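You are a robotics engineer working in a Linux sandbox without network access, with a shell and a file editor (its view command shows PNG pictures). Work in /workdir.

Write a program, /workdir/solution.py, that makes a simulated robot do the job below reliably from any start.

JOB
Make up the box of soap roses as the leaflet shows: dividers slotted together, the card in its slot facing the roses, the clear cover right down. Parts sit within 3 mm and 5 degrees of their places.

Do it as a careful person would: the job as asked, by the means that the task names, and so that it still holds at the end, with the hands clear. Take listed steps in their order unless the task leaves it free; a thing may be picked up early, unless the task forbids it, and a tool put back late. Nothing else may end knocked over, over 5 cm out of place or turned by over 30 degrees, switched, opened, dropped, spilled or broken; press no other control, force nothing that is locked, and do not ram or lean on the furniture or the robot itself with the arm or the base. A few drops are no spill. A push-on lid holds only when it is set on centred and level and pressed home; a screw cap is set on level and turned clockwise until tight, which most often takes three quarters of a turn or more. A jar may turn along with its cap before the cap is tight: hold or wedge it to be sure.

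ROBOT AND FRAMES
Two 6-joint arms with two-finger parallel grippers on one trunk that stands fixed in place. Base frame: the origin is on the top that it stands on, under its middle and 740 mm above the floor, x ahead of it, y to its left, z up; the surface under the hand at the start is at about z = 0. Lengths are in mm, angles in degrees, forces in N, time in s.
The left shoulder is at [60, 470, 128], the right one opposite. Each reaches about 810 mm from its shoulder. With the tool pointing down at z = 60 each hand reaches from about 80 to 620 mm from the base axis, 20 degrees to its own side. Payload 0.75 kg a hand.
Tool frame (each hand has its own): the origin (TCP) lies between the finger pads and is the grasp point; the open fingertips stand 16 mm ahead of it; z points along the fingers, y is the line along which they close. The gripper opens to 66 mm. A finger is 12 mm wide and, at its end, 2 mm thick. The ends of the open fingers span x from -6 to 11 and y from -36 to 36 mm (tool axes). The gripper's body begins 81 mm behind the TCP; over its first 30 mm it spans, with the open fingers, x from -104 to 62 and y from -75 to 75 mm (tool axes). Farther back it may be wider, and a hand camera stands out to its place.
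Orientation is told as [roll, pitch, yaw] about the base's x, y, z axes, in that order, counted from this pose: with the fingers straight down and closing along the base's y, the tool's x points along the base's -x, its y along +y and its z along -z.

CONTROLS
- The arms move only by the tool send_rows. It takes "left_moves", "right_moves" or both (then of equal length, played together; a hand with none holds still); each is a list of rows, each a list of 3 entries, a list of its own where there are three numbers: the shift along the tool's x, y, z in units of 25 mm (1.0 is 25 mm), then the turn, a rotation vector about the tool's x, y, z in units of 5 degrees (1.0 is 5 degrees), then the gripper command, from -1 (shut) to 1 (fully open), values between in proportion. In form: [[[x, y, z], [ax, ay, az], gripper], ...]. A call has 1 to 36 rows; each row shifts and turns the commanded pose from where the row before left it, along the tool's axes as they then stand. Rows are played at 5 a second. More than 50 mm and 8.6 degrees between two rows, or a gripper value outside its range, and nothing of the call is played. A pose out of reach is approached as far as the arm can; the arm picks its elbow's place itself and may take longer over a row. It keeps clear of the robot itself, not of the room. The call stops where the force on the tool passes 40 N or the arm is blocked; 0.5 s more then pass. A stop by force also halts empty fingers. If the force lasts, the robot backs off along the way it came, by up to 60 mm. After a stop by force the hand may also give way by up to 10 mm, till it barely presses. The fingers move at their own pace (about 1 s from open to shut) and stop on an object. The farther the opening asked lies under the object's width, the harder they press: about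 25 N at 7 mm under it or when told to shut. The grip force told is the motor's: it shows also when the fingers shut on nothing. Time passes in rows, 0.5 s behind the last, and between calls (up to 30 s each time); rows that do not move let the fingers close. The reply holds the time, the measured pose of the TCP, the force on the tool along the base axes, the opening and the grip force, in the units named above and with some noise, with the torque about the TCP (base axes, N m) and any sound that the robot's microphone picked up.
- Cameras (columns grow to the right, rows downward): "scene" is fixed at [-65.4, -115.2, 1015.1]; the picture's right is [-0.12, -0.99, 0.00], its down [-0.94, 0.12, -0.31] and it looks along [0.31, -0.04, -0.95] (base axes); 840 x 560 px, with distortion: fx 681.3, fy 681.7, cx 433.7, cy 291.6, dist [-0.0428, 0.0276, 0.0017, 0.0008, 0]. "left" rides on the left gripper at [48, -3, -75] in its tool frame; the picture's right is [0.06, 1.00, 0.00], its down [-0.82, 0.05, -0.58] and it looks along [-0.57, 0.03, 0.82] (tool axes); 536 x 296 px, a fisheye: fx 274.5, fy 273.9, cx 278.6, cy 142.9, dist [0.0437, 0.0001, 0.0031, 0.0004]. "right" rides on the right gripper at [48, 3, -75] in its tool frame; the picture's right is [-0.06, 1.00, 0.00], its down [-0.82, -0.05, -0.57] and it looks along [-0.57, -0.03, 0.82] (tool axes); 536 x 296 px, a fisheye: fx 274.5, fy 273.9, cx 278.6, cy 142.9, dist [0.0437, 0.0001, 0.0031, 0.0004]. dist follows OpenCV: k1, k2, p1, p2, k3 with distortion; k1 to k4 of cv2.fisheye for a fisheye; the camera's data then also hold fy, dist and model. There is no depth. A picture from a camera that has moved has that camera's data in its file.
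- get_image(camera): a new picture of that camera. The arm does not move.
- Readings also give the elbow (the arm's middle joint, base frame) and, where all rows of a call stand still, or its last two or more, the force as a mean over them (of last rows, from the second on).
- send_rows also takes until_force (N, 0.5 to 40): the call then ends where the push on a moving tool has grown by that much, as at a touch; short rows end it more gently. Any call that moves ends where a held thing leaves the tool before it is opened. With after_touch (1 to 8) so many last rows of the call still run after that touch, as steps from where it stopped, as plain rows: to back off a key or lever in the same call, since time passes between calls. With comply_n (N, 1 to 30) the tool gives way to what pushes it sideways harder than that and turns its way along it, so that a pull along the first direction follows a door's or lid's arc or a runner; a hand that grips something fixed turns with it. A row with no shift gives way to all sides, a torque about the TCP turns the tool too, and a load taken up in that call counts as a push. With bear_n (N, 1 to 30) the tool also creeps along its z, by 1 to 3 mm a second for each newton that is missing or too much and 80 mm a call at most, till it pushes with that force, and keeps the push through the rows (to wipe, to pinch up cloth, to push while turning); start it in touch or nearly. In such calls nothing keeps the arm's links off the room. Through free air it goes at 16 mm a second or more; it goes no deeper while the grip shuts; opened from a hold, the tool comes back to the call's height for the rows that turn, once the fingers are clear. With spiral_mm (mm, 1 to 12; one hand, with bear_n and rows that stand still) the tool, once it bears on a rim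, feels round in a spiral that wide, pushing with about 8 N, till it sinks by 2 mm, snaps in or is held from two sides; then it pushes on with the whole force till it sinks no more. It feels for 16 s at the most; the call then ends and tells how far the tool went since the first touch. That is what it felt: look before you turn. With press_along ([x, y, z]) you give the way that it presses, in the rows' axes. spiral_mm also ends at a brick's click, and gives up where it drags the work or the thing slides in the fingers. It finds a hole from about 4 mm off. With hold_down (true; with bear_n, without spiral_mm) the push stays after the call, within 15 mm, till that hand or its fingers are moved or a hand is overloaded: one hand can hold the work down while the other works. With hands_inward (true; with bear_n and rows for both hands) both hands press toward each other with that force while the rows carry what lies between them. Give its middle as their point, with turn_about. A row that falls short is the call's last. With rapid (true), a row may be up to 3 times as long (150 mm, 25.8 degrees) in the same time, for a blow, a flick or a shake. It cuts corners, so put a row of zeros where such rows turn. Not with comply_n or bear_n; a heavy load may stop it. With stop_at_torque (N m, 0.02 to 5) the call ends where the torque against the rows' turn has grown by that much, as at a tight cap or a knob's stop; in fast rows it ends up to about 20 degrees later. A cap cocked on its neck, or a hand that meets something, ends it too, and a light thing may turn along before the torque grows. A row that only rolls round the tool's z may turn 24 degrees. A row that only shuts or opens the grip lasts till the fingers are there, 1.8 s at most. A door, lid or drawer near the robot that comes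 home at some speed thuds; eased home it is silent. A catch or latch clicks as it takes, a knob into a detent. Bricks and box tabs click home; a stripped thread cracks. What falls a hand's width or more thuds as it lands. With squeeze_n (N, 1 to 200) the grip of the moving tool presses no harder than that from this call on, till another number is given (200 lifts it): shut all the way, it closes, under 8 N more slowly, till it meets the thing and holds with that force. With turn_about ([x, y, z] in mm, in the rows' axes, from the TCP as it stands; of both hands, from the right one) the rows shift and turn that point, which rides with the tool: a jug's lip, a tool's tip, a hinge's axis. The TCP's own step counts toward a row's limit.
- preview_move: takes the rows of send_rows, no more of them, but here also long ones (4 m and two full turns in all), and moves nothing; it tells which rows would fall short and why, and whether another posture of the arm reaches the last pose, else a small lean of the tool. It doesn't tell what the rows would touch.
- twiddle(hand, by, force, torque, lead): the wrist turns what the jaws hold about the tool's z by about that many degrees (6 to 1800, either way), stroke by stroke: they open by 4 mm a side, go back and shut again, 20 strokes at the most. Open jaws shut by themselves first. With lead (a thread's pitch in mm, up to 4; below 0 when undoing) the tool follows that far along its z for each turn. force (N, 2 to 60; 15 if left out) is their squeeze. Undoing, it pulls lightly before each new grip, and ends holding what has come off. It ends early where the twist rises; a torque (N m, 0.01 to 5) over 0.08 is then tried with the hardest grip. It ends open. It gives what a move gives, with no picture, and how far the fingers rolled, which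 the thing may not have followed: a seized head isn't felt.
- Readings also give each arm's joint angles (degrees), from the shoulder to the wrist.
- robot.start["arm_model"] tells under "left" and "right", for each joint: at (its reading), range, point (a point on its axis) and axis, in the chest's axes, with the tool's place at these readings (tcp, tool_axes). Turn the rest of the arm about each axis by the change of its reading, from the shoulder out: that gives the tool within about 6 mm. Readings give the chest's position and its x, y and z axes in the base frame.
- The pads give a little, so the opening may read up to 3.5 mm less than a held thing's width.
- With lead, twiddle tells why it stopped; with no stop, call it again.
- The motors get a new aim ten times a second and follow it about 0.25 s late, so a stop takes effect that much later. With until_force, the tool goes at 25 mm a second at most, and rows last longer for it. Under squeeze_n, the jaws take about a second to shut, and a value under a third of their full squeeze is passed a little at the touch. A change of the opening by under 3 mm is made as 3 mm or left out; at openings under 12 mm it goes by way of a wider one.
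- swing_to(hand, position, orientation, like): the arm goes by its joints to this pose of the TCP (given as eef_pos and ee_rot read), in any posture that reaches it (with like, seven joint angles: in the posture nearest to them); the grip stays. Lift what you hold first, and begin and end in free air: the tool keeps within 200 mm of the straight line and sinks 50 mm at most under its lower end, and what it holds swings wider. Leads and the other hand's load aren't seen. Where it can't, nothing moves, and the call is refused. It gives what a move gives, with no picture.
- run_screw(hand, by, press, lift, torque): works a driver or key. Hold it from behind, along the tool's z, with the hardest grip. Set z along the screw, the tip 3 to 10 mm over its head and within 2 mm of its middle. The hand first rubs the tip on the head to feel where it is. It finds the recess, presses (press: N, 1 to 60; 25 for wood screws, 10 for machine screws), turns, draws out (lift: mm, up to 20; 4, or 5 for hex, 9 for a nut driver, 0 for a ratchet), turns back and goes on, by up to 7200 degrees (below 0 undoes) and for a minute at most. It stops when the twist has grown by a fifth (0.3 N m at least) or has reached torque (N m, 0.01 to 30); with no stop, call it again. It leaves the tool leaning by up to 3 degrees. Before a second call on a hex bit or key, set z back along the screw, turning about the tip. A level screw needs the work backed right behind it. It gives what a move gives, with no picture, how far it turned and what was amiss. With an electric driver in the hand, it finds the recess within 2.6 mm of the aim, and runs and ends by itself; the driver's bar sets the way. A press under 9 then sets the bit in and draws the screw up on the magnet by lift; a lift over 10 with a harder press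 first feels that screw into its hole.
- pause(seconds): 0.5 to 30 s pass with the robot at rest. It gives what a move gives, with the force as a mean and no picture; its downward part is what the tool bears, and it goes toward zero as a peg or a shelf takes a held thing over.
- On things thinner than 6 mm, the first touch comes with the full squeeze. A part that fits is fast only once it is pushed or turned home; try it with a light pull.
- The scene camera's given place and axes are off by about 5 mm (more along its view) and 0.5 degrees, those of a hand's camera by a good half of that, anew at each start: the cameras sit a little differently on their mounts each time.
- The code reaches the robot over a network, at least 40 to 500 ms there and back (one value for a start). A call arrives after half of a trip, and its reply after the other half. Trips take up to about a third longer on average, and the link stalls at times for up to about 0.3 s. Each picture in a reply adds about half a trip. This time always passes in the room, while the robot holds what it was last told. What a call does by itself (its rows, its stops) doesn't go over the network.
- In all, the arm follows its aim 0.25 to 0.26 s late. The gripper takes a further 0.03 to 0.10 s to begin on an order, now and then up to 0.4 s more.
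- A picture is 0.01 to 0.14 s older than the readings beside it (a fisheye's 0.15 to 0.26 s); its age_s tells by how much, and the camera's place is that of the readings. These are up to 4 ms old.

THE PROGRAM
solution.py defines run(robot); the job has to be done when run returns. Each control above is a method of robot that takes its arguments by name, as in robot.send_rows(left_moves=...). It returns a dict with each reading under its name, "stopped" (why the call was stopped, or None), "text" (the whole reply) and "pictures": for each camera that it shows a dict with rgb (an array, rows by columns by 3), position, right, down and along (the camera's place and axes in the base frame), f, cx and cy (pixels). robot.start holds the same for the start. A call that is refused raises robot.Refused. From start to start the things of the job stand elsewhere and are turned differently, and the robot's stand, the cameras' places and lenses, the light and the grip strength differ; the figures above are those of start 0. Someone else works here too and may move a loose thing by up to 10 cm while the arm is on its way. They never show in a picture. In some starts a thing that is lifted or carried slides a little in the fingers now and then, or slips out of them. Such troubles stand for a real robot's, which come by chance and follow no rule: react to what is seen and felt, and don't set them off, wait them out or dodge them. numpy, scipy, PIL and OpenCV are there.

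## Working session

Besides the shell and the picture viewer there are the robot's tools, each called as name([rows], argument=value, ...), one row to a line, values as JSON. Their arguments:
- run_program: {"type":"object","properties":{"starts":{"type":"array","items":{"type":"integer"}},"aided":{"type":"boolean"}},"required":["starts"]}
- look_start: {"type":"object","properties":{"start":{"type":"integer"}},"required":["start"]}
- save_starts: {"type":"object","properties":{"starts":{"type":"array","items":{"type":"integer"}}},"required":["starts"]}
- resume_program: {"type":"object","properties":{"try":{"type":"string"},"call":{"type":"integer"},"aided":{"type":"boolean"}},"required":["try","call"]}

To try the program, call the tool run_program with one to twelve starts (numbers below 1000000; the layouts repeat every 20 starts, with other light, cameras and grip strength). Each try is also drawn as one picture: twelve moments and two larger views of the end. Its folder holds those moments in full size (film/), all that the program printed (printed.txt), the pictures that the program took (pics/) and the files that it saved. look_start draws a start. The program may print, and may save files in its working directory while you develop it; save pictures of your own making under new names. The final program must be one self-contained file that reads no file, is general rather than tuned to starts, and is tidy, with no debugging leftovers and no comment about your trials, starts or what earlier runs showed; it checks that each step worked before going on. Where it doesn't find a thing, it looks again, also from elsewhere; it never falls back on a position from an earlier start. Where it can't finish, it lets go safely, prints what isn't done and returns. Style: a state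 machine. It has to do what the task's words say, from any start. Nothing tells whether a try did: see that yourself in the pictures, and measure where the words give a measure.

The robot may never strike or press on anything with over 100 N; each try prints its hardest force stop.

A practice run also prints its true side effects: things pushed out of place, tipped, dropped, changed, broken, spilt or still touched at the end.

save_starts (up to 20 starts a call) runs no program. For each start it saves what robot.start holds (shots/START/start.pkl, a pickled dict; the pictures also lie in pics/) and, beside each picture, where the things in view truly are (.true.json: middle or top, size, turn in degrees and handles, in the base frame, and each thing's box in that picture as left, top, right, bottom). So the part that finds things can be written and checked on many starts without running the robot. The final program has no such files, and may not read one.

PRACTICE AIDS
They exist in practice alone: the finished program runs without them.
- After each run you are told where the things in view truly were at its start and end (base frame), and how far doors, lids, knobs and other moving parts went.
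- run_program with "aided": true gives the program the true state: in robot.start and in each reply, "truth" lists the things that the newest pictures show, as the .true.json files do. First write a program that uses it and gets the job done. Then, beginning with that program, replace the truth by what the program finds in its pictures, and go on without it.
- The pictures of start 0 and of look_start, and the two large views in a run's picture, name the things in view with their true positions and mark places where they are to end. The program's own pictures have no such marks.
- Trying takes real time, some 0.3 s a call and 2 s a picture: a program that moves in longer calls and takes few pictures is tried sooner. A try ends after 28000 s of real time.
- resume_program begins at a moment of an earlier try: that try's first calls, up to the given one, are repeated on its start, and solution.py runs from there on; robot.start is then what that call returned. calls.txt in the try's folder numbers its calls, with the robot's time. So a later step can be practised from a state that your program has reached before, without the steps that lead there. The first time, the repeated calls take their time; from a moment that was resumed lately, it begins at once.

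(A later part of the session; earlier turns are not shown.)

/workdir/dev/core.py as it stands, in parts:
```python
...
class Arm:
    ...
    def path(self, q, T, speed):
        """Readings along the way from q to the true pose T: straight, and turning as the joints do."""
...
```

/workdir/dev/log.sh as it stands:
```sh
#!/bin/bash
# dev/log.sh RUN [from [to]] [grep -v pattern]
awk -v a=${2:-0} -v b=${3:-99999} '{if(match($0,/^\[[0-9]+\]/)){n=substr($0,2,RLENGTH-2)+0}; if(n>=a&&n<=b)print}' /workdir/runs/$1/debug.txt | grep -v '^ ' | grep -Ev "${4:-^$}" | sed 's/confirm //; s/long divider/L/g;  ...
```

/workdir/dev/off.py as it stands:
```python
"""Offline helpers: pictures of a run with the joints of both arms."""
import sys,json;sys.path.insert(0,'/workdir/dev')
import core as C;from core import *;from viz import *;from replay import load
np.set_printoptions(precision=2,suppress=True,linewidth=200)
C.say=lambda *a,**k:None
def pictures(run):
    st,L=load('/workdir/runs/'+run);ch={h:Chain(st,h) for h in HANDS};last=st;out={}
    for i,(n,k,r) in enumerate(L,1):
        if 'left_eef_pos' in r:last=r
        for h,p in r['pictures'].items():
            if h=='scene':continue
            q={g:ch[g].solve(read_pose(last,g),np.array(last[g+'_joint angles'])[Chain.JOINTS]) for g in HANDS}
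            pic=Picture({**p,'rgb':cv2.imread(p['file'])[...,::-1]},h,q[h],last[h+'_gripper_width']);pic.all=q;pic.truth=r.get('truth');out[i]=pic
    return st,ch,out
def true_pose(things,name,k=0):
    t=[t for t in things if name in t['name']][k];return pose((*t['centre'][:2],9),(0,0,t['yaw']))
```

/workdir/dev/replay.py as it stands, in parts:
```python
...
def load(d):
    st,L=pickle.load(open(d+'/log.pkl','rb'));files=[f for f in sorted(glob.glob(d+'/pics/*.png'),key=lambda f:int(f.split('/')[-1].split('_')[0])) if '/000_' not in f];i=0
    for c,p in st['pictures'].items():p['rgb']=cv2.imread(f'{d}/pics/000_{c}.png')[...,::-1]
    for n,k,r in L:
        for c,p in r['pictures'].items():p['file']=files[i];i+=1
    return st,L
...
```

```bash
cd /workdir && export OMP_NUM_THREADS=1 OPENBLAS_NUM_THREADS=1; cat dev/show.py | head -30; bash dev/log.sh 029_start314 281 288; bash dev/log.sh 029_start314 343 348; bash dev/log.sh 029_start314 381 384; python dev/show.py 029_start314 286 346 348 384
```

```text
"""python dev/show.py RUN [sSCALE] [cCOLS] calls...: overlays from the snapshots of a run (N or N:x:y:w:h)"""
import sys;sys.path.insert(0,'/workdir/dev')
from off import *
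def world_of(st,s):
    w=World({h:Chain(st,h) for h in HANDS});vars(w).update({k:(v.astype(float) if k=='P' else copy.copy(v)) for k,v in s.items() if v is not None})
    if s['P'] is None:w.P*=1e-4
    return w
def picture_of(L,t):
    p=L[t[0]-1][2]['pictures'][t[1]];return Picture({**p,'rgb':cv2.imread(p['file'])[...,::-1]},*(t+(np.ones(3),))[1:5])
if __name__=='__main__':
    import pickle;d='/workdir/runs/'+sys.argv[1];a=sys.argv[2:];st,L=load(d);opt={v[0]:float(v[1:]) for v in a if v[0] in 'sc'};sc=opt.get('s',1.4)
    want={int(v.split(':')[0]):[int(u) for u in v.split(':')[1:]] for v in a if v[0].isdigit()};last={};ims={}
    for kind,call,s,tags,name,_ in pickle.load(open(d+'/snaps.pkl','rb')):
        if kind=='post' and call in want:last[call,tags[0][0],name]=s,tags[0]
    for (call,k,name),(s,t) in last.items():
        w=world_of(st,s);p=picture_of(L,t);w.register(p);ims[call,k,t[1]]=overlay(C,w,p,[name],sc,base=ims.get((call,k,t[1])))
    out=[]
    for (call,k,h),im in ims.items():
        if want[call]:x,y,w,hh=[int(v*sc) for v in want[call]];im=cv2.getRectSubPix(im,(w,hh),(x,y))
        cv2.putText(im,f'{k}{h[0]}',(5,20),0,.7,(0,255,255),2);out.append(im)
    sheet(out,int(opt.get('c',2)))
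[281] == check
[283] tray True 394/432 133/143 261/289
[283] card True 103/103 40/40 63/63
[283] sight card [1. 63.9 39.6] -0.3 r0.2 p0.0 true [0.9 63.5 39. ] 0 t0
[286] tray True 191/208 42/44 149/164
[286] card None 31/58 7/22 24/36
[286] card True 38/63 11/24 27/39 x4
[286] misfit card 7.68
[286] plan 0.0 card [0. 64.] right [0. 0. 43. 0. 0. 0.] True
[286] == choose
[286] plan 0.0 card [0. 64.] right [0. 0. 43. 0. 0. 0.] True
[286] == pick
[288] tray True 193/211 41/44 152/167
[288] card True 39/63 13/24 26/39
[343] tray True 418/453 160/166 258/287
[343] card True 129/130 56/56 73/74
[343] sight card [1. 64.1 39.5] -0.3 r0.2 p-0.0 true [0.9 63.5 39. ] 0 t0
[346] tray True 178/213 46/66 132/147
[346] card None 40/82 12/49 28/33
[346] card None 41/82 13/49 28/33 x4
[348] tray True 195/206 55/58 140/148
[348] card True 50/82 21/48 29/34
[348] misfit card 3.5
[348] plan 0.7 card [0. 64.] right [0. 0. 43. 0. 0. 0.] True
[348] == choose
[348] plan 1.06 card [0. 64.] right [0. 0. 43. 0. -10. 0.] True
[348] == pick
[381] tray True 366/376 123/125 243/251
[381] card True 93/97 17/20 76/77
[381] sight card [-0.9 64.8 39.6] 0.1 r1.4 p-0.0 true [0. 64. 39.] 0 t0
[384] tray True 190/208 41/42 149/165
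[384] card None 28/58 5/21 23/37
[384] card True 39/58 14/22 25/36 x4
[384] misfit card 11.93
[384] == choose
[384] plan 0.57 P3 [0. -35.] right [0. 0. 24.5 0. 0. 0. ] True
[384] == pick
```

View /workdir/dev/a.png

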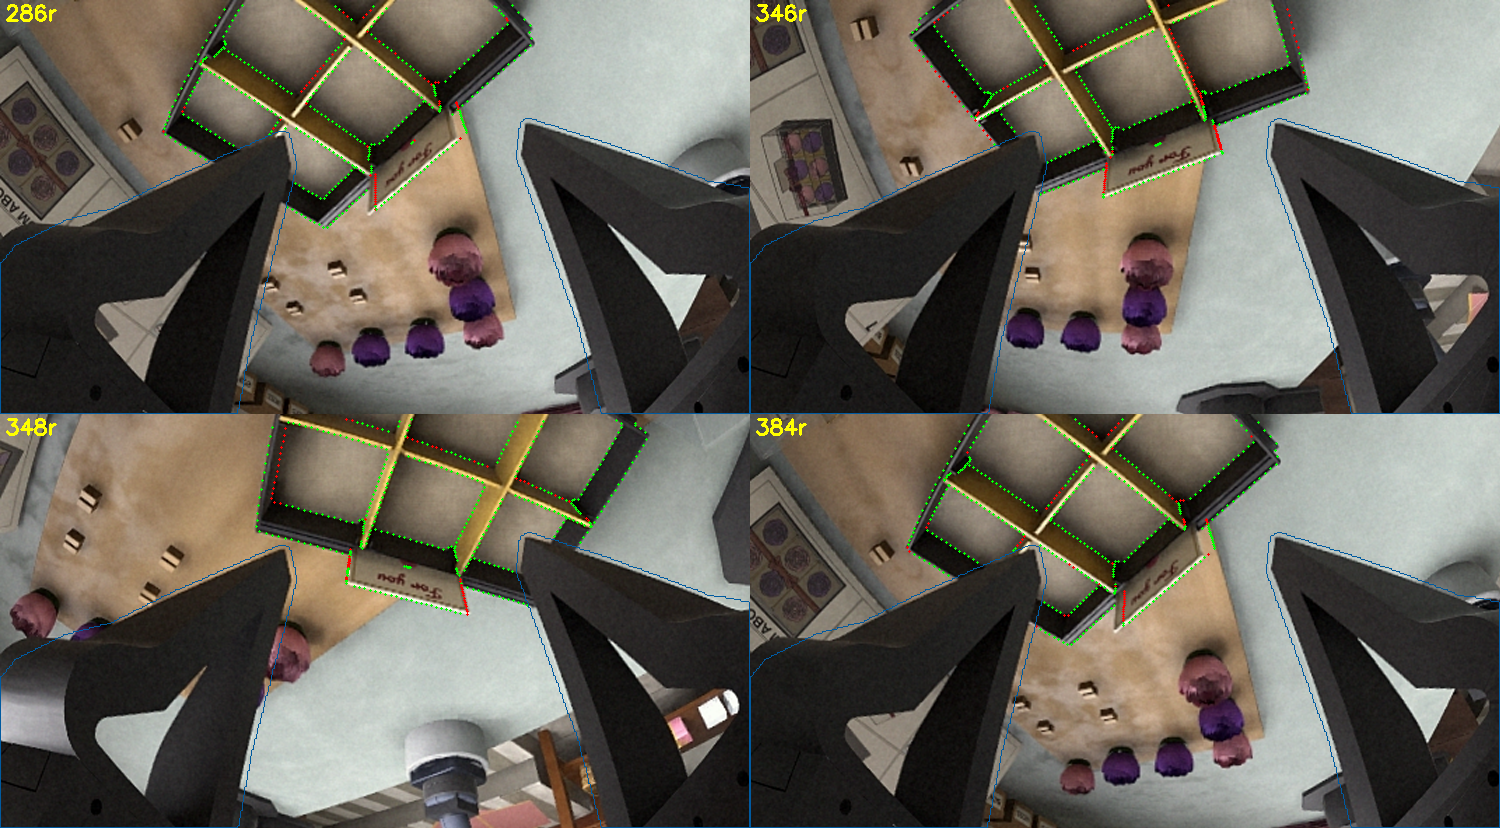

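```bash
cd /workdir && cat src/b_models.py src/c_vision.py
```

```text
# ---------------------------------------------------------------- the things and their shapes

class Shape:
    """Boxes that make up a thing, and sample points on the edges that may show as its outline."""
    roughness = 0.0

    def __init__(self, colour):
        self.colour = colour
        self.boxes, self.colours = np.empty((0, 6)), np.empty(0, "U6")
        self.points, self.tangents, self.tints = np.empty((0, 3)), np.empty((0, 3)), np.empty(0, "U6")

    def box(self, a, b, colour=None):
        self.boxes = np.vstack([self.boxes, np.r_[np.minimum(a, b), np.maximum(a, b)]])
        self.colours = np.append(self.colours, colour or self.colour)

    def edge(self, a, b, step=4.0, colour=None):
        a, b = np.array(a, float), np.array(b, float)
        count = max(1, round(norm(b - a) / step))
        shares = (np.arange(count) + 0.5) / count
        self.points = np.vstack([self.points, a + shares[:, None] * (b - a)])
        self.tangents = np.vstack([self.tangents, np.tile(unit(b - a), (count, 1))])
        self.tints = np.append(self.tints, [colour or self.colour] * count)

    def ring(self, x, front, back, z, step=4.0, colour=None):
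        corners = [(-x, front, z), (x, front, z), (x, back, z), (-x, back, z)]
        for a, b in zip(corners, corners[1:] + corners[:1]):
            self.edge(a, b, step, colour)

    def samples(self, eye):
        return self.points, self.tangents, self.tints

    def refine(self, points):
        """Where sample points truly lie."""
        return points

    def hit(self, eye, rays, through="clear"):
        """For each ray, the distance to the first box that it meets, and that box's colour."""
        solid = self.colours != through
        boxes, colours = self.boxes[solid], self.colours[solid]
        with np.errstate(divide="ignore", invalid="ignore"):
            a, b = (boxes[:, :3] - eye) / rays[:, None], (boxes[:, 3:] - eye) / rays[:, None]
        enter, leave = np.minimum(a, b).max(2), np.maximum(a, b).min(2)
        enter[(enter > leave) | (enter < 0)] = np.inf
        return enter.min(1), colours[enter.argmin(1)]

    def distance(self, points):
        """How far each point is from the thing; below 0 inside it."""
        out = np.maximum(self.boxes[:, :3] - points[:, None], points[:, None] - self.boxes[:, 3:])
        return (norm(np.maximum(out, 0)) + np.minimum(out.max(2), 0)).min(1)

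    def underside(self):
        low, high = self.boxes[:, :3].min(0), self.boxes[:, 3:].max(0)
        return lattice(np.linspace(low[0], high[0], 9), np.linspace(low[1], high[1], 5), [low[2]])


class Rose:
    """A rose's petals show as a ball, which is flat on top and flares a little under that."""
    middle, radius, roughness = np.array([0.0, 0.0, 27.0]), 23.1, 1.6
    rises = (-0.6, -0.3, -0.1, 0.1, 0.35, 0.5, 0.7, 0.8, 0.9)
    bulges = {"pink": (0.3, -0.6, -0.1, 0.5, 1.2, 0.3, -1.2, -2.3, -3.8),
              "purple": (0.1, -0.8, -0.9, -0.3, 0.4, -0.3, -1.2, -2.2, -4.0)}

    def __init__(self, colour):
        self.colour = colour

    def refine(self, points):
        outward = unit(points - self.middle)
        return points + outward * np.interp(outward[:, 2:], self.rises, self.bulges[self.colour])

    def samples(self, eye):
        sight = self.middle - eye
        sine = min(self.radius / norm(sight), 0.99)
        outward = circle(1, 0, 60) @ np.linalg.svd(sight[None])[2][[1, 2, 0]]
        points = self.middle + self.radius * (np.sqrt(1 - sine ** 2) * outward - sine * unit(sight))
        return points, np.cross(unit(sight), outward), np.full(len(points), self.colour)

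    def hit(self, eye, rays):
        sight = self.middle - eye
        along = rays @ sight
        inside = self.radius ** 2 - sight @ sight + along ** 2
        distance = np.where((inside > -1e-6) & (along > 0), along - np.sqrt(np.abs(inside)), np.inf)
        return distance, np.full(len(rays), self.colour)

    def distance(self, points):
        return norm(points - (0, 0, 24)) - self.radius

    def underside(self):
        return circle(18, 0)


# The board's axes: from the middle of the long divider's clips, x along them, y towards the leaflet.
BOARD_TOP, BOARD_LOW, BOARD_HIGH = 9.0, np.array([-330, -240]), np.array([330, 30])
LEAFLET_FOOT, LEAFLET_SLOPE = 47.0, 0.36
TALLEST = 105.0

# The tray's axes: x along its length, y towards the card's pocket, z up from its foot.
INNER, FRONT, BACK, MIDDLE, POCKET = 94.0, -66.0, 60.0, -3.0, 64.0
FLOOR, LEDGE, RIM, PITCH = 10.5, 10.0, 36.0, 63.0
COVER_TOP = 68.8
CREAM = np.array([1.083, 1.0, 0.869])   # the colour of the tray's floor


def tray_shape():
    s = Shape("black")
    s.box((-INNER, FRONT, 1), (INNER, BACK, FLOOR), "cream")
    s.box((-102, -74, 0), (102, 74, LEDGE))
    for x, y, height in ((95.7, 67.8, RIM), (97.0, 69.1, RIM - 4)):
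        s.ring(x, -y, y, height)
        for side, face in ((-1, FRONT), (1, BACK)):
            s.box((-x, face, 0), (x, side * y, height))
            s.box((side * INNER, -y, 0), (side * x, y, height))
    for corner in itertools.product((-x, x), (-y, y)):
        s.edge((*corner, LEDGE + 2), (*corner, RIM - 5))
    for height in (FLOOR, RIM):
        s.ring(INNER, FRONT, BACK, height)
    for height in (0, LEDGE):
        s.ring(102, -74, 74, height, 6.0)
    guides = [((side * INNER, MIDDLE, 0), (-side, 0, 0)) for side in (-1, 1)]
    guides += [((side * PITCH / 2, y, 0), (0, way, 0)) for side in (-1, 1) for y, way in ((FRONT, 1), (BACK, -1))]
    for foot, inward in guides:
        out, across = np.array(inward) * 4.0, np.cross(inward, (0, 0, 1))
        low, high = np.array([0, 0, FLOOR]), np.array([0, 0, RIM - 8])
        for side in (-1, 1):
            a, b = foot + across * side * 1.5, foot + across * side * 4.8
            s.box(a + low, b + out + high + (0, 0, 3))
            s.edge(a + out + low, b + out + low)
            for p in (a, b):
                s.edge(p + low + out * 0.3, p + out + low, 2.0)
                s.edge(p + out + low, p + out + high, 3.0)
    return s


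def plate_shape(colour, length, thickness, height, notches=()):
    """An upright plate along x, with its foot at z = 0; notches are (x, z0, z1)."""
    s = Shape(colour)
    s.length, s.height = length, height
    x, y = length / 2, thickness / 2
    cuts = [-x] + [n[0] + side * 1.4 for n in notches for side in (-1, 1)] + [x]
    for i, (x0, x1) in enumerate(zip(cuts, cuts[1:])):
        if i % 2:
            _, z0, z1 = notches[i // 2]
            s.box((x0, -y, 0 if z0 else z1), (x1, y, z0 if z0 else height))
            for xe, ye in itertools.product((x0, x1), (-y, y)):
                s.edge((xe, ye, z0 + 3), (xe, ye, z1 - 4), 3.0)
            continue
        s.box((x0, -y, 0), (x1, y, height))
        for ye, z in itertools.product((-y, y), (0, height)):
            s.edge((x0 + 3, ye, z), (x1 - 3, ye, z), 3.0)
    for xe in (-x, x):
        for ye in (-y, y):
            s.edge((xe, ye, 3), (xe, ye, height - 1), 2.0)
        s.edge((xe, -0.3, height), (xe, 0.3, height), 0.2)
    return s


def card_shape():
    """The card's outline is lost against the leaflet, but the red dot on its face is not."""
    s = plate_shape("white", 72, 1, 58)
    dot, outward = np.array([0, -0.55, 23]), circle(1, 0, 48)[:, [0, 2, 1]]
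    for corner in 5.7 * outward[1:12]:
        s.box(dot - corner, dot + corner + (0, 0.05, 0), "red")
    for a, b in zip(outward, np.roll(outward, 1, 0)):
        s.edge(dot + 5.5 * a, dot + 5.5 * b, colour="red")
    return s


def cover_shape():
    """The clear cover shows by its ribbon, which runs over the top and down both ends, and by its gilt rim."""
    s = Shape("red")
    x, y, top, band, s.length = 100.15, 5.9, COVER_TOP, (-0.4, 4.4), 200
    s.box((-100, -72, 0), (100, 72, top), "clear")
    s.box((-x, -y, top - 0.2), (x, y, top))
    s.box((-37, -17, top), (37, 17, 87), "other")
    for z in band:
        s.ring(100.1, -72.1, 72.1, z, 7.0, "gold")
    for end in (-1, 1):
        s.box((end * 100.1, -72.1, band[0]), (end * 100, 72.1, band[1]), "gold")
        s.box((-100.1, end * 72.1, band[0]), (100.1, end * 72, band[1]), "gold")
        s.box((end * x, -y, 0), (end * (x - 0.2), y, top))
        s.edge((end * x, 2 - y, top), (end * x, y - 2, top), 1.5)
        for side in (-y, y):
            s.edge((end * 39, side, top), (end * (x - 2), side, top), 2.5)
            s.edge((end * x, side, 4), (end * x, side, top - 2), 3.0)
    return s


def cells(*places):
    return [pose((column * PITCH, MIDDLE + row * 32, FLOOR)) for column, row in places]


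# The leaflet's steps: each kind of part, its shape, and its seats in the tray's frame.
STEPS = {
    "long divider": (plate_shape("gold", 187, 2, 28, [(side * PITCH / 2, 14, 28) for side in (-1, 1)]),
                     [pose((0, MIDDLE, FLOOR))]),
    "short divider": (plate_shape("gold", 125, 2, 28, [(0, 0, 14)]),
                      [pose((side * PITCH / 2, MIDDLE, FLOOR), (0, 0, 90)) for side in (-1, 1)]),
    "card": (card_shape(), [pose((0, POCKET, FLOOR))]),
    "pink rose": (Rose("pink"), cells((-1, 1), (1, 1), (0, -1))),
    "purple rose": (Rose("purple"), cells((0, 1), (-1, -1), (1, -1))),
    "cover": (cover_shape(), [pose((0, 0, LEDGE))]),
}
KIND = {f"{kind} {i + 1}" if len(seats) > 1 else kind: kind
        for kind, (_, seats) in STEPS.items() for i in range(len(seats))}
SHAPES = {"tray": tray_shape(), **{name: STEPS[kind][0] for name, kind in KIND.items()}}


# ---------------------------------------------------------------- the hand's shape

FINGER_TIP = np.array([2.6, 0.0, 16.0])
FULL_OPENING = 66.0

# Convex pieces of one finger, with y counted from its inner face.
FINGER_PIECES = (
    [(7.7, 0, 16), (-2.5, 0, 16), (7.7, 1.7, 16), (-2.5, 1.7, 16),
     (17, 4.5, -30.6), (-19.3, 4.7, -30.6), (17, 21.6, -30.6), (-19.3, 21.6, -30.6)],
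    [(-19.3, 4.7, -30.6), (-30, 7.7, -60), (-30, 30, -60), (5, 7.7, -62), (5, 30, -62), (10, 21, -30.6)],
    [(23.6, 6, -43), (23.6, 19.5, -43), (25, 23, -50), (24, 24.5, -57), (24, 7, -57), (17, 21.6, -31),
     (12, 26, -60), (12, 7, -60)],
    [(22, 7, -58), (22, 23, -58), (22, 27, -74), (22, 8, -74), (0, 27, -70), (0, 8, -70)])
FINGER_SKIN = np.vstack([np.linspace(FINGER_PIECES[0][:4], FINGER_PIECES[0][4:], 18).reshape(-1, 3),
                         *FINGER_PIECES[1:]])
BODY_SKIN = np.vstack([lattice(np.linspace(-110, 68, 9), np.linspace(-81, 81, 8), [-75]),
                       lattice([-110, 68], [-81, 0, 81], [-130]), lattice([48, 70], [-24, 0, 24], [-58])])


def hand_points(opening):
    finger = FINGER_SKIN + (0, opening / 2, 0)
    return np.vstack([finger, finger * (1, -1, 1), BODY_SKIN])


def hand_shape():
    """Boxes round a nearly shut hand, as it hides things from the other hand's camera."""
    s = Shape("other")
    s.box((-7, -8, 4), (11, 8, 18))
    s.box((-13, -15, -12), (15, 15, 4))
    s.box((-30, -30, -81), (28, 30, -12))
    s.box((-104, -75, -200), (62, 75, -75))
    return s


HAND_SHAPE = hand_shape()


def finger_edges(opening):
    """Points on the fingers' straight outline edges, their tangents, and the way into the finger."""
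    lines = (((5.6, 0.1, 16), (-0.4, 0.1, 16), 5, (0, 1, 0)),
             ((-4.3, 0.63, 10.7), (-25.2, 6.4, -47.3), 24, (0, 1, 0)),
             ((8.2, 2.85, 13.2), (15.2, 17.6, -21.3), 16, (-1, 0, 0)))
    points, tangents, inward = [], [], []
    for side, (a, b, count, into) in itertools.product((-1, 1), lines):
        mirror = np.array([1, side, 1])
        points.append((np.linspace(a, b, count) + (0, opening / 2, 0)) * mirror)
        tangents.append(np.tile(unit(np.subtract(b, a)) * mirror, (count, 1)))
        inward.append(np.tile(into * mirror, (count, 1)))
    return np.vstack(points), np.vstack(tangents), np.vstack(inward)


# ---------------------------------------------------------------- pictures

def ramp(value, zero, one):
    return np.clip((value - zero) / (one - zero), 0, 1).astype(np.float32)


def spread(image, width):
    return cv2.dilate(image, np.ones((width, width), np.uint8))


def narrow(image, width):
    """How far the image rises above its surroundings in places narrower than the width."""
    return cv2.morphologyEx(image, cv2.MORPH_TOPHAT, np.ones((width, width), np.uint8))


class Picture:
    """A hand camera's picture with its fisheye model and the arm's readings at that time."""

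    def __init__(self, data, hand, joints, opening, gains):
        self.hand, self.joints, self.opening = hand, np.array(joints), opening
        self.rgb = np.asarray(data["rgb"] * gains, np.float32)
        self.size = np.array(self.rgb.shape[1::-1])
        self.focal = np.array([data["f"], data["fy"]])
        self.centre = np.array([data["cx"], data["cy"]])
        self.dist = np.asarray(data["dist"], float)
        self.camera = None
        self.free = None
        red, green, blue = np.moveaxis(self.rgb, 2, 0)
        self.level = np.percentile(red[:len(red) // 3], 70)
        logs = np.log(cv2.GaussianBlur(self.rgb, (0, 0), 0.7) + 8)
        warm, yellow = logs[..., 0] - logs[..., 1], logs[..., 1] - logs[..., 2]
        bright, pale = logs[..., 0] - np.log(self.level + 8), logs[..., 1:].mean(2)
        woody = (np.abs(warm - 0.24) < 0.1) & (np.abs(yellow - 0.32) < 0.12) & (bright > -0.7)
        wood = np.median(yellow[woody]) if woody.sum() > 2000 else 0.28
        glare, cool = ramp(self.rgb.min(2), 170, 230), (green + 2 * blue) / 3
        self.dazzle = glare - narrow(glare, 7)
        self.channels = {"dark": [-red], "black": [0.6 * blue - red], "white": [cool + narrow(-cool, 3)],
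                         "gold": [green - np.exp(wood) * blue + 0.35 * self.gleam(green, 13),
                                  0.2 * self.level * narrow(glare, 13)],
                         "red": [red - 1.25 * green, 0.3 * (red - 1.25 * (green - self.gleam(blue, 41)))]}
        self.masks = {
            "gold": ramp(yellow - wood, 0.17, 0.3) * ramp(warm - 0.6 * yellow, 0.05, -0.05),
            "pink": ramp(warm, 0.16, 0.26) * ramp(warm, 1.1, 0.95) * ramp(yellow, 0.1, 0.0)
            * ramp(warm + yellow, 0.02, 0.12),
            "purple": ramp(yellow, -0.3, -0.45) * ramp(warm + yellow, 0.02, -0.1),
            "red": ramp(warm, 0.65, 0.9) * ramp(warm + yellow, 0.5, 0.7),
            "white": ramp(pale - cv2.GaussianBlur(pale, (0, 0), 16), -0.02, 0.06) * ramp(yellow / wood, 0.85, 0.7)}
        paper = spread(self.masks["white"], 7) * (spread(self.masks["red"], 9) < 0.8)
        self.masks["ink"] = ramp(narrow(warm - yellow, 15), 0.07, 0.16) * paper
        self.masks["script"] = spread(self.masks["ink"], 3)
        self.channels.update({colour: [self.masks[colour] * self.level] for colour in ("pink", "purple")})

    def gleam(self, channel, width):
        """How much brighter than their surroundings narrow things are; a sheen takes their colour away."""
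        return np.maximum(narrow(channel, width) - 0.15 * self.level, 0)

    def stretch(self, angle):
        return 1 + angle ** 2 * np.polyval(self.dist[::-1], angle ** 2)

    def project(self, points):
        radius = norm(points[..., :2]) + 1e-9
        angle = np.arctan2(radius, points[..., 2])
        scale = np.minimum(angle, 1.6) * self.stretch(np.minimum(angle, 1.6)) / radius
        return points[..., :2] * scale[..., None] * self.focal + self.centre

    def rays(self, pixels):
        flat = (np.asarray(pixels, float) - self.centre) / self.focal
        radius = norm(flat) + 1e-9
        angle = radius
        for _ in range(5):
            angle = radius / self.stretch(angle)
        return np.concatenate([flat * (np.sin(angle) / radius)[..., None], np.cos(angle)[..., None]], -1)

    def inside(self, pixels, margin=3):
        return ((pixels >= margin) & (pixels <= self.size - 1 - margin)).all(-1)

    def clear(self, pixels):
        """Which pixels lie in the picture and off the hand's own fingers."""
        column, row = np.moveaxis(np.clip(np.rint(pixels), 0, self.size - 1).astype(int), -1, 0)
        return self.inside(pixels) & self.free[row, column]

    def dazzled(self, pixels):
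        """Which pixels lie in a broad glare."""
        return map_coordinates(self.dazzle, pixels.T[::-1], order=1, mode="nearest") > 0.5

    def mask_fingers(self, mount, margin):
        mask = np.zeros(self.rgb.shape[:2], np.uint8)
        for side, piece in itertools.product((-1, 1), FINGER_PIECES):
            corners = (np.array(piece) + (0, self.opening / 2, 0)) * (1, side, 1)
            filled = np.linspace(corners[:, None], corners[None], 5).reshape(-1, 3)
            pixels = np.rint(self.project(apply(inverse(mount), filled))).astype(np.int32)
            cv2.fillConvexPoly(mask, cv2.convexHull(pixels), 1)
        disc = cv2.getStructuringElement(cv2.MORPH_ELLIPSE, (2 * margin + 1,) * 2)
        self.free = cv2.dilate(mask, disc) == 0

    def pixels(self, points):
        """Where points of the base frame show."""
        return self.project(apply(inverse(self.camera), points))

    def on_plane(self, pixels, z):
        rays = self.rays(pixels) @ self.camera[:3, :3].T
        return self.camera[:3, 3] + rays * ((z - self.camera[2, 3]) / np.minimum(rays[..., 2:], -1e-3))

    def sample(self, points, image=None):
        """The image's values at points of the base frame, and which of these are in sight."""
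        pixels = self.pixels(points)
        image = self.rgb if image is None else image
        grid = pixels.astype(np.float32).reshape(-1, pixels.shape[-2], 2)
        values = cv2.remap(image, grid, None, cv2.INTER_LINEAR, borderMode=cv2.BORDER_REPLICATE)
        return values.reshape(pixels.shape[:-1] + image.shape[2:]), self.clear(pixels)

    def find_edges(self, colour, pixels, normals, reach):
        """Along each normal, which points out of the thing: the offset and the size of the best step."""
        span = np.ceil(np.max(reach)) + 2
        steps = np.arange(-span, span + 0.1, 0.5)
        line = pixels[:, None] + normals[:, None] * steps[:, None]
        along = normals[:, None, ::-1] * (1, -1)
        spots = np.stack([line - along, line, line + along])
        profiles = np.array([map_coordinates(channel, [spots[..., 1], spots[..., 0]], order=1, mode="nearest").mean(0)
                             for channel in self.channels[colour]])
        drop, steps = (profiles[..., :-4] - profiles[..., 4:]).max(0), steps[2:-2]
        before, here, after = drop[:, :-2], drop[:, 1:-1], drop[:, 2:]
        share = steps[1:-1] / np.reshape(reach, (-1, 1))
        peaks = (here >= before) & (here >= after) & (np.abs(share) <= 1)
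        merit = np.where(peaks, here * np.exp(-0.4 * share ** 2), 0)
        at = np.arange(len(pixels)), merit.argmax(1)
        bend = np.minimum(before[at] - 2 * here[at] + after[at], -1e-6)
        offset = steps[1:-1][at[1]] + 0.25 * np.clip((before[at] - after[at]) / bend, -1, 1)
        return offset, np.where(merit[at] > 0, here[at], 0) / self.level
```

```bash
cd /workdir && cat src/d_world.py; cat dev/rec.py | head -70
```

```text
# ---------------------------------------------------------------- the filter

ARM_SIGMA = np.r_[3, 1.5, 2, 4, 4, 3,                  # joint offsets
                  0, 0.4, 0.4, 0.4, 0.4, 0,            # sag of each joint
                  2.2, 1.8, 3.5, 0.25, 0.25, 0.25,     # camera mount
                  4, 4, 2, 0.6, 0.6, 0]                # foot of the arm
ARM_DRIFT = 0.015
JOINT_NOISE = np.array([0.04, 0.04, 0.04, 0.06, 0.06, 0.06])
STANDING = np.array([1, 1, 0.003, 0.002, 0.002, 0.6])
LEAST_STEP = {"dark": 0.13, "black": 0.04, "gold": 0.05, "white": 0.08, "red": 0.08,
              "pink": 0.3, "purple": 0.3}


class Fit:
    """How well a thing's outline matched: counts of all its points, of those that fix its x, and its y."""

    def __init__(self, expected=np.zeros(3), matched=np.zeros(3)):
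        self.expected, self.matched = expected, matched
        self.merit = matched[0] / (expected[0] + 20)

    def __add__(self, other):
        return Fit(self.expected + other.expected, self.matched + other.matched)

    @property
    def there(self):
        """Whether the thing is there; None if too little of it shows to tell."""
        if self.expected[0] < 20:
            return None
        if (self.matched > self.expected * (0.5, 0.3, 0.3) + (3, -3, -3)).all():
            return True
        return False if self.matched[0] < 0.3 * self.expected[0] else None

    def __repr__(self):  #D
        return " ".join(f"{m:.0f}/{e:.0f}" for m, e in zip(self.matched, self.expected))  #D


class World:
    """Joint offsets, sag and camera mount of both arms, and the poses of the parts, in one filter."""

    def __init__(self, chains):
        self.chains = chains
        sizes = [(hand, len(ARM_SIGMA)) for hand in HANDS] + [(name, 6) for name in SHAPES]
        sizes += [(hand + " play", 6) for hand in HANDS]
        ends = np.cumsum([size for _, size in sizes])
        self.slots = {name: np.arange(end - size, end) for (name, size), end in zip(sizes, ends)}
        self.x, self.P = np.zeros(ends[-1]), np.zeros((ends[-1], ends[-1]))
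        self.joints = {hand: chains[hand].zero for hand in HANDS}
        self.anchors, self.holders = {}, {}
        self.fixtures = set()       # the dividers that are in, whose outlines count as the tray's
        for hand in HANDS:
            self.reset(hand, ARM_SIGMA)
            self.reset(hand + " play", JOINT_NOISE)

    def clone(self):
        twin = copy.copy(self)
        for name in ("x", "P", "joints", "anchors", "holders"):
            setattr(twin, name, copy.copy(getattr(self, name)))
        return twin

    def adopt(self, twin):
        vars(self).update(vars(twin))

    def reset(self, name, sigma):
        i = self.slots[name]
        self.x[i], self.P[i, :], self.P[:, i] = 0, 0, 0
        self.loosen(name, sigma)

    def loosen(self, name, sigma):
        """Allows for an unseen change; a part that is held turns about the fingertips."""
        i, change = self.slots[name][:len(sigma)], np.diag(sigma).astype(float)
        if self.holders.get(name) in HANDS:
            change[:3, 3:] = np.cross(apply(inverse(self.anchors[name]), FINGER_TIP), np.radians(change[3:, 3:])).T
        self.P[np.ix_(i, i)] += change @ change.T

    def sigma(self, name):
        return np.sqrt(np.abs(np.diag(self.P)[self.slots[name]]))

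    def read(self, hand, T, rough):
        """Takes the joint angles from the tool's pose as read, which is told more finely than they are."""
        solved = self.chains[hand].solve(T, rough)
        self.moved(hand, rough if solved is None or np.abs(solved - rough).max() > 2 else solved)

    def moved(self, hand, joints):
        travel = np.abs(joints - self.joints[hand])
        self.loosen(hand, ARM_DRIFT * np.sqrt(travel + travel.mean()))
        kept, play = np.exp(-travel / 0.5), self.slots[hand + " play"]
        self.x[play] *= kept
        self.P[play, :] *= kept[:, None]
        self.P[:, play] *= kept
        self.loosen(hand + " play", JOINT_NOISE * np.sqrt(1 - kept ** 2))
        self.joints[hand] = joints

    def put(self, name, T, sigma, holder=None):
        """Sets a part's pose in the frame of what it rides with."""
        self.anchors[name], self.holders[name] = T, holder
        self.reset(name, sigma)

    def forget(self, name):
        self.anchors.pop(name, None)
        self.holders.pop(name, None)
        self.fixtures.discard(name)

    def joint_error(self, hand, q, x=None):
        x = self.x if x is None else x
        arm = x[self.slots[hand]]
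        return arm[:6] + arm[6:12] * self.chains[hand].leverage(q) + x[self.slots[hand + " play"]]

    def foot(self, hand, x=None):
        x = self.x if x is None else x
        shoulder = pose(self.chains[hand].shoulder)
        return shoulder @ pose6(x[self.slots[hand][18:]]) @ inverse(shoulder)

    def tool(self, hand, x=None, q=None):
        q = self.joints[hand] if q is None else q
        return self.foot(hand, x) @ self.chains[hand].forward(q + self.joint_error(hand, q, x))

    def readings_for(self, hand, T, near=None):
        """The joint readings at which the tool truly has the pose T, or None."""
        chain, T = self.chains[hand], inverse(self.foot(hand)) @ T
        q = chain.reach(T) if near is None else chain.solve(T, near)
        return None if q is None else q - self.joint_error(hand, q - self.x[self.slots[hand][:6]])

    def mount(self, hand, x=None):
        x = self.x if x is None else x
        return self.chains[hand].mount @ pose6(x[self.slots[hand][12:18]])

    def grip(self, name, x=None):
        x = self.x if x is None else x
        return self.anchors[name] @ pose6(x[self.slots[name]])

    def frame(self, holder, x=None):
        """The pose of what a part rides with: a hand, the tray, or the table (None)."""
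        return np.eye(4) if not holder else self.tool(holder, x) if holder in HANDS else self.grip(holder, x)

    def pose(self, name):
        return self.frame(self.holders[name]) @ self.grip(name)

    def in_camera(self, hand, names, x):
        """The poses of the named parts (None: the hand's own tool) in that hand's camera frame."""
        frames = {h: self.frame(h, x) for h in {hand} | {self.holders[name] for name in names if name}}
        camera = inverse(frames[hand] @ self.mount(hand, x))
        return {name: camera @ frames[self.holders[name]] @ self.grip(name, x) if name
                else camera @ frames[hand] for name in names}

    def register(self, picture):
        hand = picture.hand
        picture.camera = self.tool(hand, q=picture.joints) @ self.mount(hand)
        picture.mask_fingers(self.mount(hand), 3 if self.sigma(hand)[12:15].max() < 1 else 12)

    def cast(self, hand, poses, rays):
        """Distance and colour name of the first known thing along rays in the camera frame."""
        depth, colours = np.full(len(rays), np.inf), np.full(len(rays), "", "U6")
        solids = [(T, SHAPES[name]) for name, T in poses.items() if name]
        camera = inverse(self.tool(hand) @ self.mount(hand))
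        solids.append((camera @ self.tool(OTHER[hand]), HAND_SHAPE))
        for T, shape in solids:
            distance, colour = shape.hit(inverse(T)[:3, 3], rays @ T[:3, :3])
            nearer = distance < depth
            depth[nearer], colours[nearer] = distance[nearer], colour[nearer]
        return depth, colours

    def outline(self, picture, name, poses):
        """The sample points that should show as the thing's outline, their outward normals, colours and worth."""
        T, eye = poses[name], inverse(poses[name])[:3, 3]
        if name:
            points, tangents, tints = SHAPES[name].samples(eye)
        else:
            points, tangents, inward = finger_edges(picture.opening)
        seen = apply(T, points)
        pixels = picture.project(seen)
        along = picture.project(apply(T, points + 0.1 * tangents)) - pixels
        normals = unit(along)[:, ::-1] * (1, -1)
        if not name:
            into = picture.project(apply(T, points + 0.1 * inward)) - pixels
            keep = picture.inside(pixels)
            normals *= -np.sign((into * normals).sum(1))[:, None]
            return points[keep], normals[keep], np.full(keep.sum(), "dark"), np.ones(keep.sum())
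        keep = picture.clear(pixels) & (norm(along) * norm(seen) > 4)
        points, seen, pixels, normals, tints = (values[keep] for values in (points, seen, pixels, normals, tints))
        probes = pixels + normals * np.array([0, -0.4, 0.4, -1.6, 1.6])[:, None, None]
        depth, colours = self.cast(picture.hand, poses, picture.rays(probes.reshape(-1, 2)))
        depth, colours = depth.reshape(5, -1), colours.reshape(5, -1)
        own = colours == tints
        keep = (depth[0] > norm(seen) - 1) & (own[1] != own[2]) & (own[1] == own[3]) & (own[2] == own[4])
        keep &= (colours != "other").all(0)
        shaded = np.isin(colours, ("cream", "pink", "purple")).any(0) & (name == "tray" and bool(self.fixtures))
        worth = np.where(shaded | (tints == "gold") & (name == "cover"), 0.25, 1)
        if "cover" in poses:    # it dims what lies behind it, and its rim may be taken for a divider
            cover, U = SHAPES["cover"], inverse(poses["cover"])
            behind = cover.hit(U[:3, 3], unit(seen) @ U[:3, :3].T, through="")[0] < norm(seen) - 3
            worth[behind] *= 0.3 if name == "cover" else 0.6
            if name in self.fixtures:
                rim = picture.project(apply(poses["cover"], cover.points[cover.tints == "gold"]))
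                keep &= norm(pixels[:, None] - rim).min(1) > 9
        normals *= np.where(own[1], 1, -1)[:, None]
        return SHAPES[name].refine(points[keep]), normals[keep], tints[keep], worth[keep]

    def fit(self, picture, thing, reach=12, guess=None):
        """Refines the filter by a thing's outline (None: the fingers') and rates the match."""
        hand, now = picture.hand, self.joints[picture.hand]
        names = [thing] + sorted(self.fixtures if thing == "tray" else ())
        self.moved(hand, picture.joints)
        prior, x = self.P, self.x.copy()
        if guess is not None:
            x[self.slots[thing]] = twist(inverse(self.anchors[thing]) @ guess)
        known = [None] + list(self.anchors)
        poses = self.in_camera(hand, known, x)
        blocks = {hand} | {self.holders[n] for n in names if n and self.holders[n]}
        blocks |= {b + " play" for b in blocks if b in HANDS} | {n for n in names if n}
        slopes = {name: np.zeros((6, len(x))) for name in names}
        for i in np.concatenate([self.slots[b] for b in blocks]):
            nudged = self.in_camera(hand, names, x + 0.01 * (np.arange(len(x)) == i))
            for name in names:
                slopes[name][:, i] = twist(inverse(poses[name]) @ nudged[name]) / 0.01
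        self.register(picture)
        for limit in (reach, reach * 0.7, reach * 0.45, reach * 0.3, 2.5, 2.5):
            matches = {name: self.match(picture, name, poses, slopes[name], limit) for name in names}
            for _ in range(3):
                H, g, total = np.zeros_like(prior), np.zeros(len(x)), Fit()
                for name, (points, normals, targets, scale, slack, counts, expected) in matches.items():
                    misses = ((targets - picture.project(apply(poses[name], points))) * normals).sum(1)
                    J = edge_slopes(picture, poses[name], points, normals) @ slopes[name]
                    weights = 1 / (1 + (misses / scale) ** 2) ** 2 / scale ** 2 / max(1, len(points) / 100)
                    H += J.T @ (J * weights[:, None])
                    g += J.T @ (weights * (misses + J @ (x - self.x)))
                    share = 1 if name == thing else 0.5
                    total += Fit(share * expected, share * counts[np.abs(misses) < slack].sum(0))
                P = np.linalg.solve(np.eye(len(x)) + prior @ H, prior)
                x = self.x + P @ g
                poses = self.in_camera(hand, known, x)
        self.x, self.P = x, (P + P.T) / 2
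        self.register(picture)
        self.moved(hand, now)
        return total

    def find_mount(self, pictures):
        """Finds how a camera sits on its hand by where the open fingers show in its pictures."""
        hand, scores = pictures[0].hand, 0
        shifts = lattice(*[np.arange(-half, half + 0.1, 0.6) for half in (7.8, 6.6, 12.6)])
        poses = self.in_camera(hand, [None], self.x)
        for picture in pictures:
            points, normals, *_ = self.outline(picture, None, poses)
            pixels = picture.project(apply(poses[None], points) - shifts[:, None]).astype(np.float32)
            soft = cv2.GaussianBlur(picture.rgb, (0, 0), 1)
            vivid = soft[..., 0] + 2 * np.ptp(soft, axis=2)     # the fingers are dark and have no colour
            outer, inner = (cv2.remap(vivid, pixels + np.float32(side * normals), None, cv2.INTER_LINEAR,
                                      borderMode=cv2.BORDER_REPLICATE) for side in (2, -2))
            scores = scores + np.clip((outer - inner) / picture.level, -0.7, 0.7).sum(1)
        place = self.slots[hand][12:15]
        self.x[place], self.P[place, place] = shifts[scores.argmax()], 0.7 ** 2
        for picture in pictures:
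            self.fit(picture, None, 6)

    def choose(self, pictures, name, candidates, sigma):
        """Adopts the candidate pose whose outline suits the pictures best; returns its fits."""
        trials = []
        for T in candidates:
            twin = self.clone()
            twin.put(name, T, sigma)
            trials.append((sum((twin.fit(picture, name, 16) for picture in pictures), Fit()), twin))
        trials.sort(key=lambda trial: -trial[0].merit)
        self.adopt(trials[0][1])
        return [fit for fit, _ in trials]

    def match(self, picture, name, poses, slopes, limit):
        """Outline points with the picture's edges next to them, how far to trust these, and their counts."""
        points, normals, tints, worth = self.outline(picture, name, poses)
        seen = apply(poses[name], points)
        pixels = picture.project(seen)
        if not len(points):
            return points, normals, pixels, np.ones(0), 1, np.zeros((0, 3)), np.zeros(3)
        roughness = SHAPES[name].roughness if name else 0
        slack = max(1.2, 1.5 * roughness * picture.focal[0] / norm(seen).mean())
        worth = worth * ((tints == "white") | ~picture.dazzled(pixels - 1.5 * normals))
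        own = edge_slopes(picture, poses[name], points, normals)
        counts, J = np.c_[np.ones(len(own)), unit(own[:, :2]) ** 2] * worth[:, None], own @ slopes
        reach = np.clip(np.minimum(3 * np.sqrt(((J @ self.P) * J).sum(1)), limit), 2.2 * slack, None)
        offsets, found = np.zeros(len(points)), np.zeros(len(points), bool)
        for colour in np.unique(tints):
            alike = tints == colour
            offsets[alike], steps = picture.find_edges(colour, pixels[alike], normals[alike], reach[alike])
            found[alike] = steps > LEAST_STEP[colour]
        targets = pixels + normals * offsets[:, None]
        scale = np.maximum(0.7, (reach - 1.5) * 0.7)
        return points[found], normals[found], targets[found], scale[found], slack, counts[found], counts.sum(0)


def edge_slopes(picture, T, points, normals):
    """How far each outline point moves along its normal for a small twist of the thing."""
    pixels = picture.project(apply(T, points))
    moves = np.stack([picture.project(apply(T, points + 0.01 * axis)) - pixels for axis in np.eye(3)], 2)
    shift = np.einsum("nk,nkj->nj", normals, moves) / 0.01
    return np.c_[shift, np.radians(np.cross(points, shift))]
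import pickle,traceback,os,time
T0=time.time()
np.set_printoptions(precision=2,suppress=True,linewidth=200)
REC=None
def say(*a,show=None):
    if REC is None:return
    if show and REC.replay:REC.robot.show(len(REC.log),*show)
    if show:REC.snaps.append(('post',len(REC.log),state(show[0],False),[tag(show[1])],show[2][0],None))
    if a!=('',):print(f'[{len(REC.log)}]',*[round(float(v),2) if isinstance(v,(float,np.floating)) else v for v in a],file=REC.out,flush=True)
def state(w,full):return dict(x=w.x.copy(),P=w.P.astype('f4') if full else None,joints=dict(w.joints),anchors=dict(w.anchors),holders=dict(w.holders),fixtures=set(w.fixtures))
def tag(p):return (getattr(p,'call',0),p.hand,p.joints,p.opening,p.gains)
plain_confirm,plain_picture=Lookout.confirm,Arm.picture
def confirm(s,pictures,name,slack=None,guess=None):
    before=state(s.world,True);r=plain_confirm(s,pictures,name,slack,guess)
    if r is not True:REC.snaps.append(('pre',len(REC.log),before,[tag(p) for p in pictures],name,slack))
    return r
def picture(s):
    p=plain_picture(s);p.call=len(REC.log);p.gains=s.gains;return p
Lookout.confirm,Arm.picture=confirm,picture
def truth(*names):
    T=REC.last.get('truth') or []
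    return [(t['name'][:9],t['centre'],t['yaw'],t['tilt']) for t in T if any(n in t['name'] for n in names)]
def in_tray(*names):
    T=REC.last.get('truth') or [];tr=[t for t in T if t['name']=='gift tray']
    if not tr:return None
    U=inverse(pose((*tr[0]['centre'][:2],9),(0,0,tr[0]['yaw'])))
    return [(t['name'][:9],apply(U,t['centre']).round(1).tolist(),float(wrap(t['yaw']-tr[0]['yaw'])),t['tilt']) for t in T if any(n in t['name'] for n in names) and norm(apply(U,t['centre'])[:2])<130]
def off_truth(name,T):
    key=KIND[name].split()[0];C=[t for t in REC.start.get('truth') or [] if key in t['name']]
    return np.round(min((T[:2,3]-t['centre'][:2] for t in C),key=norm)) if C else ''
def report(label,w,name):
    if REC is None:return
    U=inverse(w.pose('tray'))@w.pose(name);c=apply(U,(0,0,{'cover':43.5,'card':29}.get(name,14 if 'div' in name else 20.5)));key=KIND[name].split()[0]
    T=REC.last.get('truth') or [];tr=[t for t in T if t['name']=='gift tray']
    if tr:REC.tray=tr[0]
    out=''
    if getattr(REC,'tray',None):
        V=inverse(pose((*REC.tray['centre'][:2],9),(0,0,REC.tray['yaw'])));C=[t for t in T if key in t['name']]
        if C:t=min(C,key=lambda t:norm(apply(V,t['centre'])-c));out=f"true {apply(V,t['centre']).round(1)} {wrap(t['yaw']-REC.tray['yaw'],180):.0f} t{t['tilt']}"
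    say(label,name,c.round(1),f'{wrap(heading(U),180):.1f} r{np.degrees(U[2,1]):.1f} p{-np.degrees(U[2,0]):.1f}',out,'tray',twist(w.pose('tray'))[[0,1,5]].round(1))
class Recorder:
    def __init__(s,robot):
        global REC
        REC=s;s.robot=robot;s.start=robot.start;s.Refused=robot.Refused;s.log=[];s.snaps=[];s.last=robot.start
        s.replay=type(robot).__name__=='Replay';s.out=None if s.replay else open('debug.txt','w')
    def __getattr__(s,name):
        def call(**kw):
            t=time.time();r=getattr(s.robot,name)(**kw);r['real']=time.time()-t;s.log.append((name,kw,r));s.last=r
            if r.get('stopped'):say('   STOP',r['stopped'])
            for line in r.get('text','').split('\n'):
                if 'sound' in line or 'hear' in line:say('   ',line[:200])
            return r
        return call
    def save(s):
        def slim(r):
            r=dict(r);r['pictures']={c:{k:v for k,v in p.items() if k!='rgb'} for c,p in (r.get('pictures') or {}).items()};return r
        if not s.replay:pickle.dump((slim(s.start),[(n,k,slim(r)) for n,k,r in s.log]),open('log.pkl','wb'));pickle.dump(s.snaps,open('snaps.pkl','wb'))
real_run=run
def run(robot):
    robot=Recorder(robot)
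    try: real_run(robot)
    except Exception:
        if robot.replay:raise
        say(traceback.format_exc());print(traceback.format_exc()[-300:])
    finally: say('real',time.time()-T0,'cpu',time.process_time());robot.save()
```

```bash
cd /workdir && for f in dev/t*.py; do echo "$f: $(head -1 $f | cut -c1-110)"; done | grep '"""' ; grep -h 'misfit card' runs/02[0-9]_*/debug.txt | awk '{print $NF}' | sort -n | tr '\n' ' '
```

```text
dev/t16.py: """card search offline: collects (world, pictures) of the first search of each run"""
dev/t18.py: """re-runs the failed confirms of runs with the present code: python dev/t18.py [show] RUN[:call,call]..."""
dev/t19.py: """rose errors at check/review with calls"""
dev/t20.py: """collects every rose sighting of runs: /tmp/rs_RUN.pkl"""
dev/t33.py: """passive replay of the cover stage with the present code: python dev/t33.py [opts] RUNGLOB..."""
dev/t40.py: """mount search scores: margins of the right optimum over the best wrong one"""
dev/t41.py: """card: estimated pose in the fingers against the errors to truth"""
dev/t42.py: """NAME=card; passive replay of a part's stage with the present code: python dev/t33.py [opts] RUNGLOB..."""
dev/t43.py: """overlays of the passive replay: python dev/t43.py [opts] RUN:step..."""
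dev/t44.py: """per-picture match of the adopted fits: python dev/t44.py NAME RUNGLOB"""
dev/t45.py: """truth of tray and roses through the cover's going on"""
dev/t46.py: """times at which the tray is lifted or tilted in aided runs"""
dev/t49.py: """rose offsets averaged over the last distinct truths, and the tray's moves as the cover goes on"""
dev/t50.py: """the plates' and the cover's slip in the fingers at the sight half way in"""
dev/t54.py: """jumps of loose things while no hand holds anything"""
dev/tally.py: """offsets from typed-in end positions: start tray long short short p u p u p u card cover (x,y,z,yaw)"""
dev/track.py: """python dev/track.py RUN a b: commanded minus measured joints per call."""
0.31 0.35 0.39 0.44 0.45 0.46 0.48 0.49 0.55 0.55 0.59 0.72 0.75 0.76 0.79 0.8 0.86 0.88 0.91 0.95 0.95 0.98 0.99 1.07 1.08 1.08 1.1 1.11 1.19 1.2 1.22 1.26 1.38 1.51 1.53 1.58 1.61 1.63 1.63 1.65 1.72 1.73 1.73 1.75 1.77 1.78 1.8 1.83 1.84 1.85 1.93 1.96 1.97 1.99 2.01 2.06 2.08 2.11 2.12 2.15 2.18 2.21 2.28 2.29 2.31 2.34 2.41 2.42 2.44 2.44 2.47 2.49 2.5 2.6 2.65 2.68 2.69 2.7 2.77 2.78 2.85 2.88 2.89 3.17 3.42 3.43 3.5 6.95 7.68 8.51 11.93 12.89 
```

```bash
cd /workdir && export OMP_NUM_THREADS=1 OPENBLAS_NUM_THREADS=1; grep -H 'STOP' runs/0[12]*/debug.txt | cut -c6-150 | grep -v 'force' | head -30; ls -d runs/0[12]*/debug.txt | wc -l; python - <<'EOF'
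import glob,pickle,os
for d in sorted(glob.glob('/workdir/runs/0[12]*')):
    if not os.path.exists(d+'/log.pkl'):continue
    try: st,L=pickle.load(open(d+'/log.pkl','rb'))
    except Exception: continue
    for i,(n,k,r) in enumerate(L):
        s=[(t['name'][:6],t['centre'],t.get('tilt',0)) for t in r.get('truth') or [] if 'soap rose' in t['name'] and t['name'][0]=='p' and t.get('tilt',0)>30]
        if s:print(d[14:],i+1,s);break
EOF
python dev/show.py 029_start319 s2 c3 307:278:140:240:200 309:278:140:240:200 339:278:140:240:200 268:278:140:240:200 270:278:140:240:200 315:278:140:240:200
```

```text
021_start54/debug.txt:[550]    STOP stopped in row 6 (right hand): the held thing left the tool; the commanded pose is now the measured one
024_start102/debug.txt:[471]    STOP stopped in row 4 (right hand): the held thing left the tool; the commanded pose is now the measured one
024_start114/debug.txt:[460]    STOP stopped in row 5 (right hand): the held thing left the tool; the commanded pose is now the measured one
118
029_start319 259 [('purple', [258.0, -15.0, 31.0], 65)]
```

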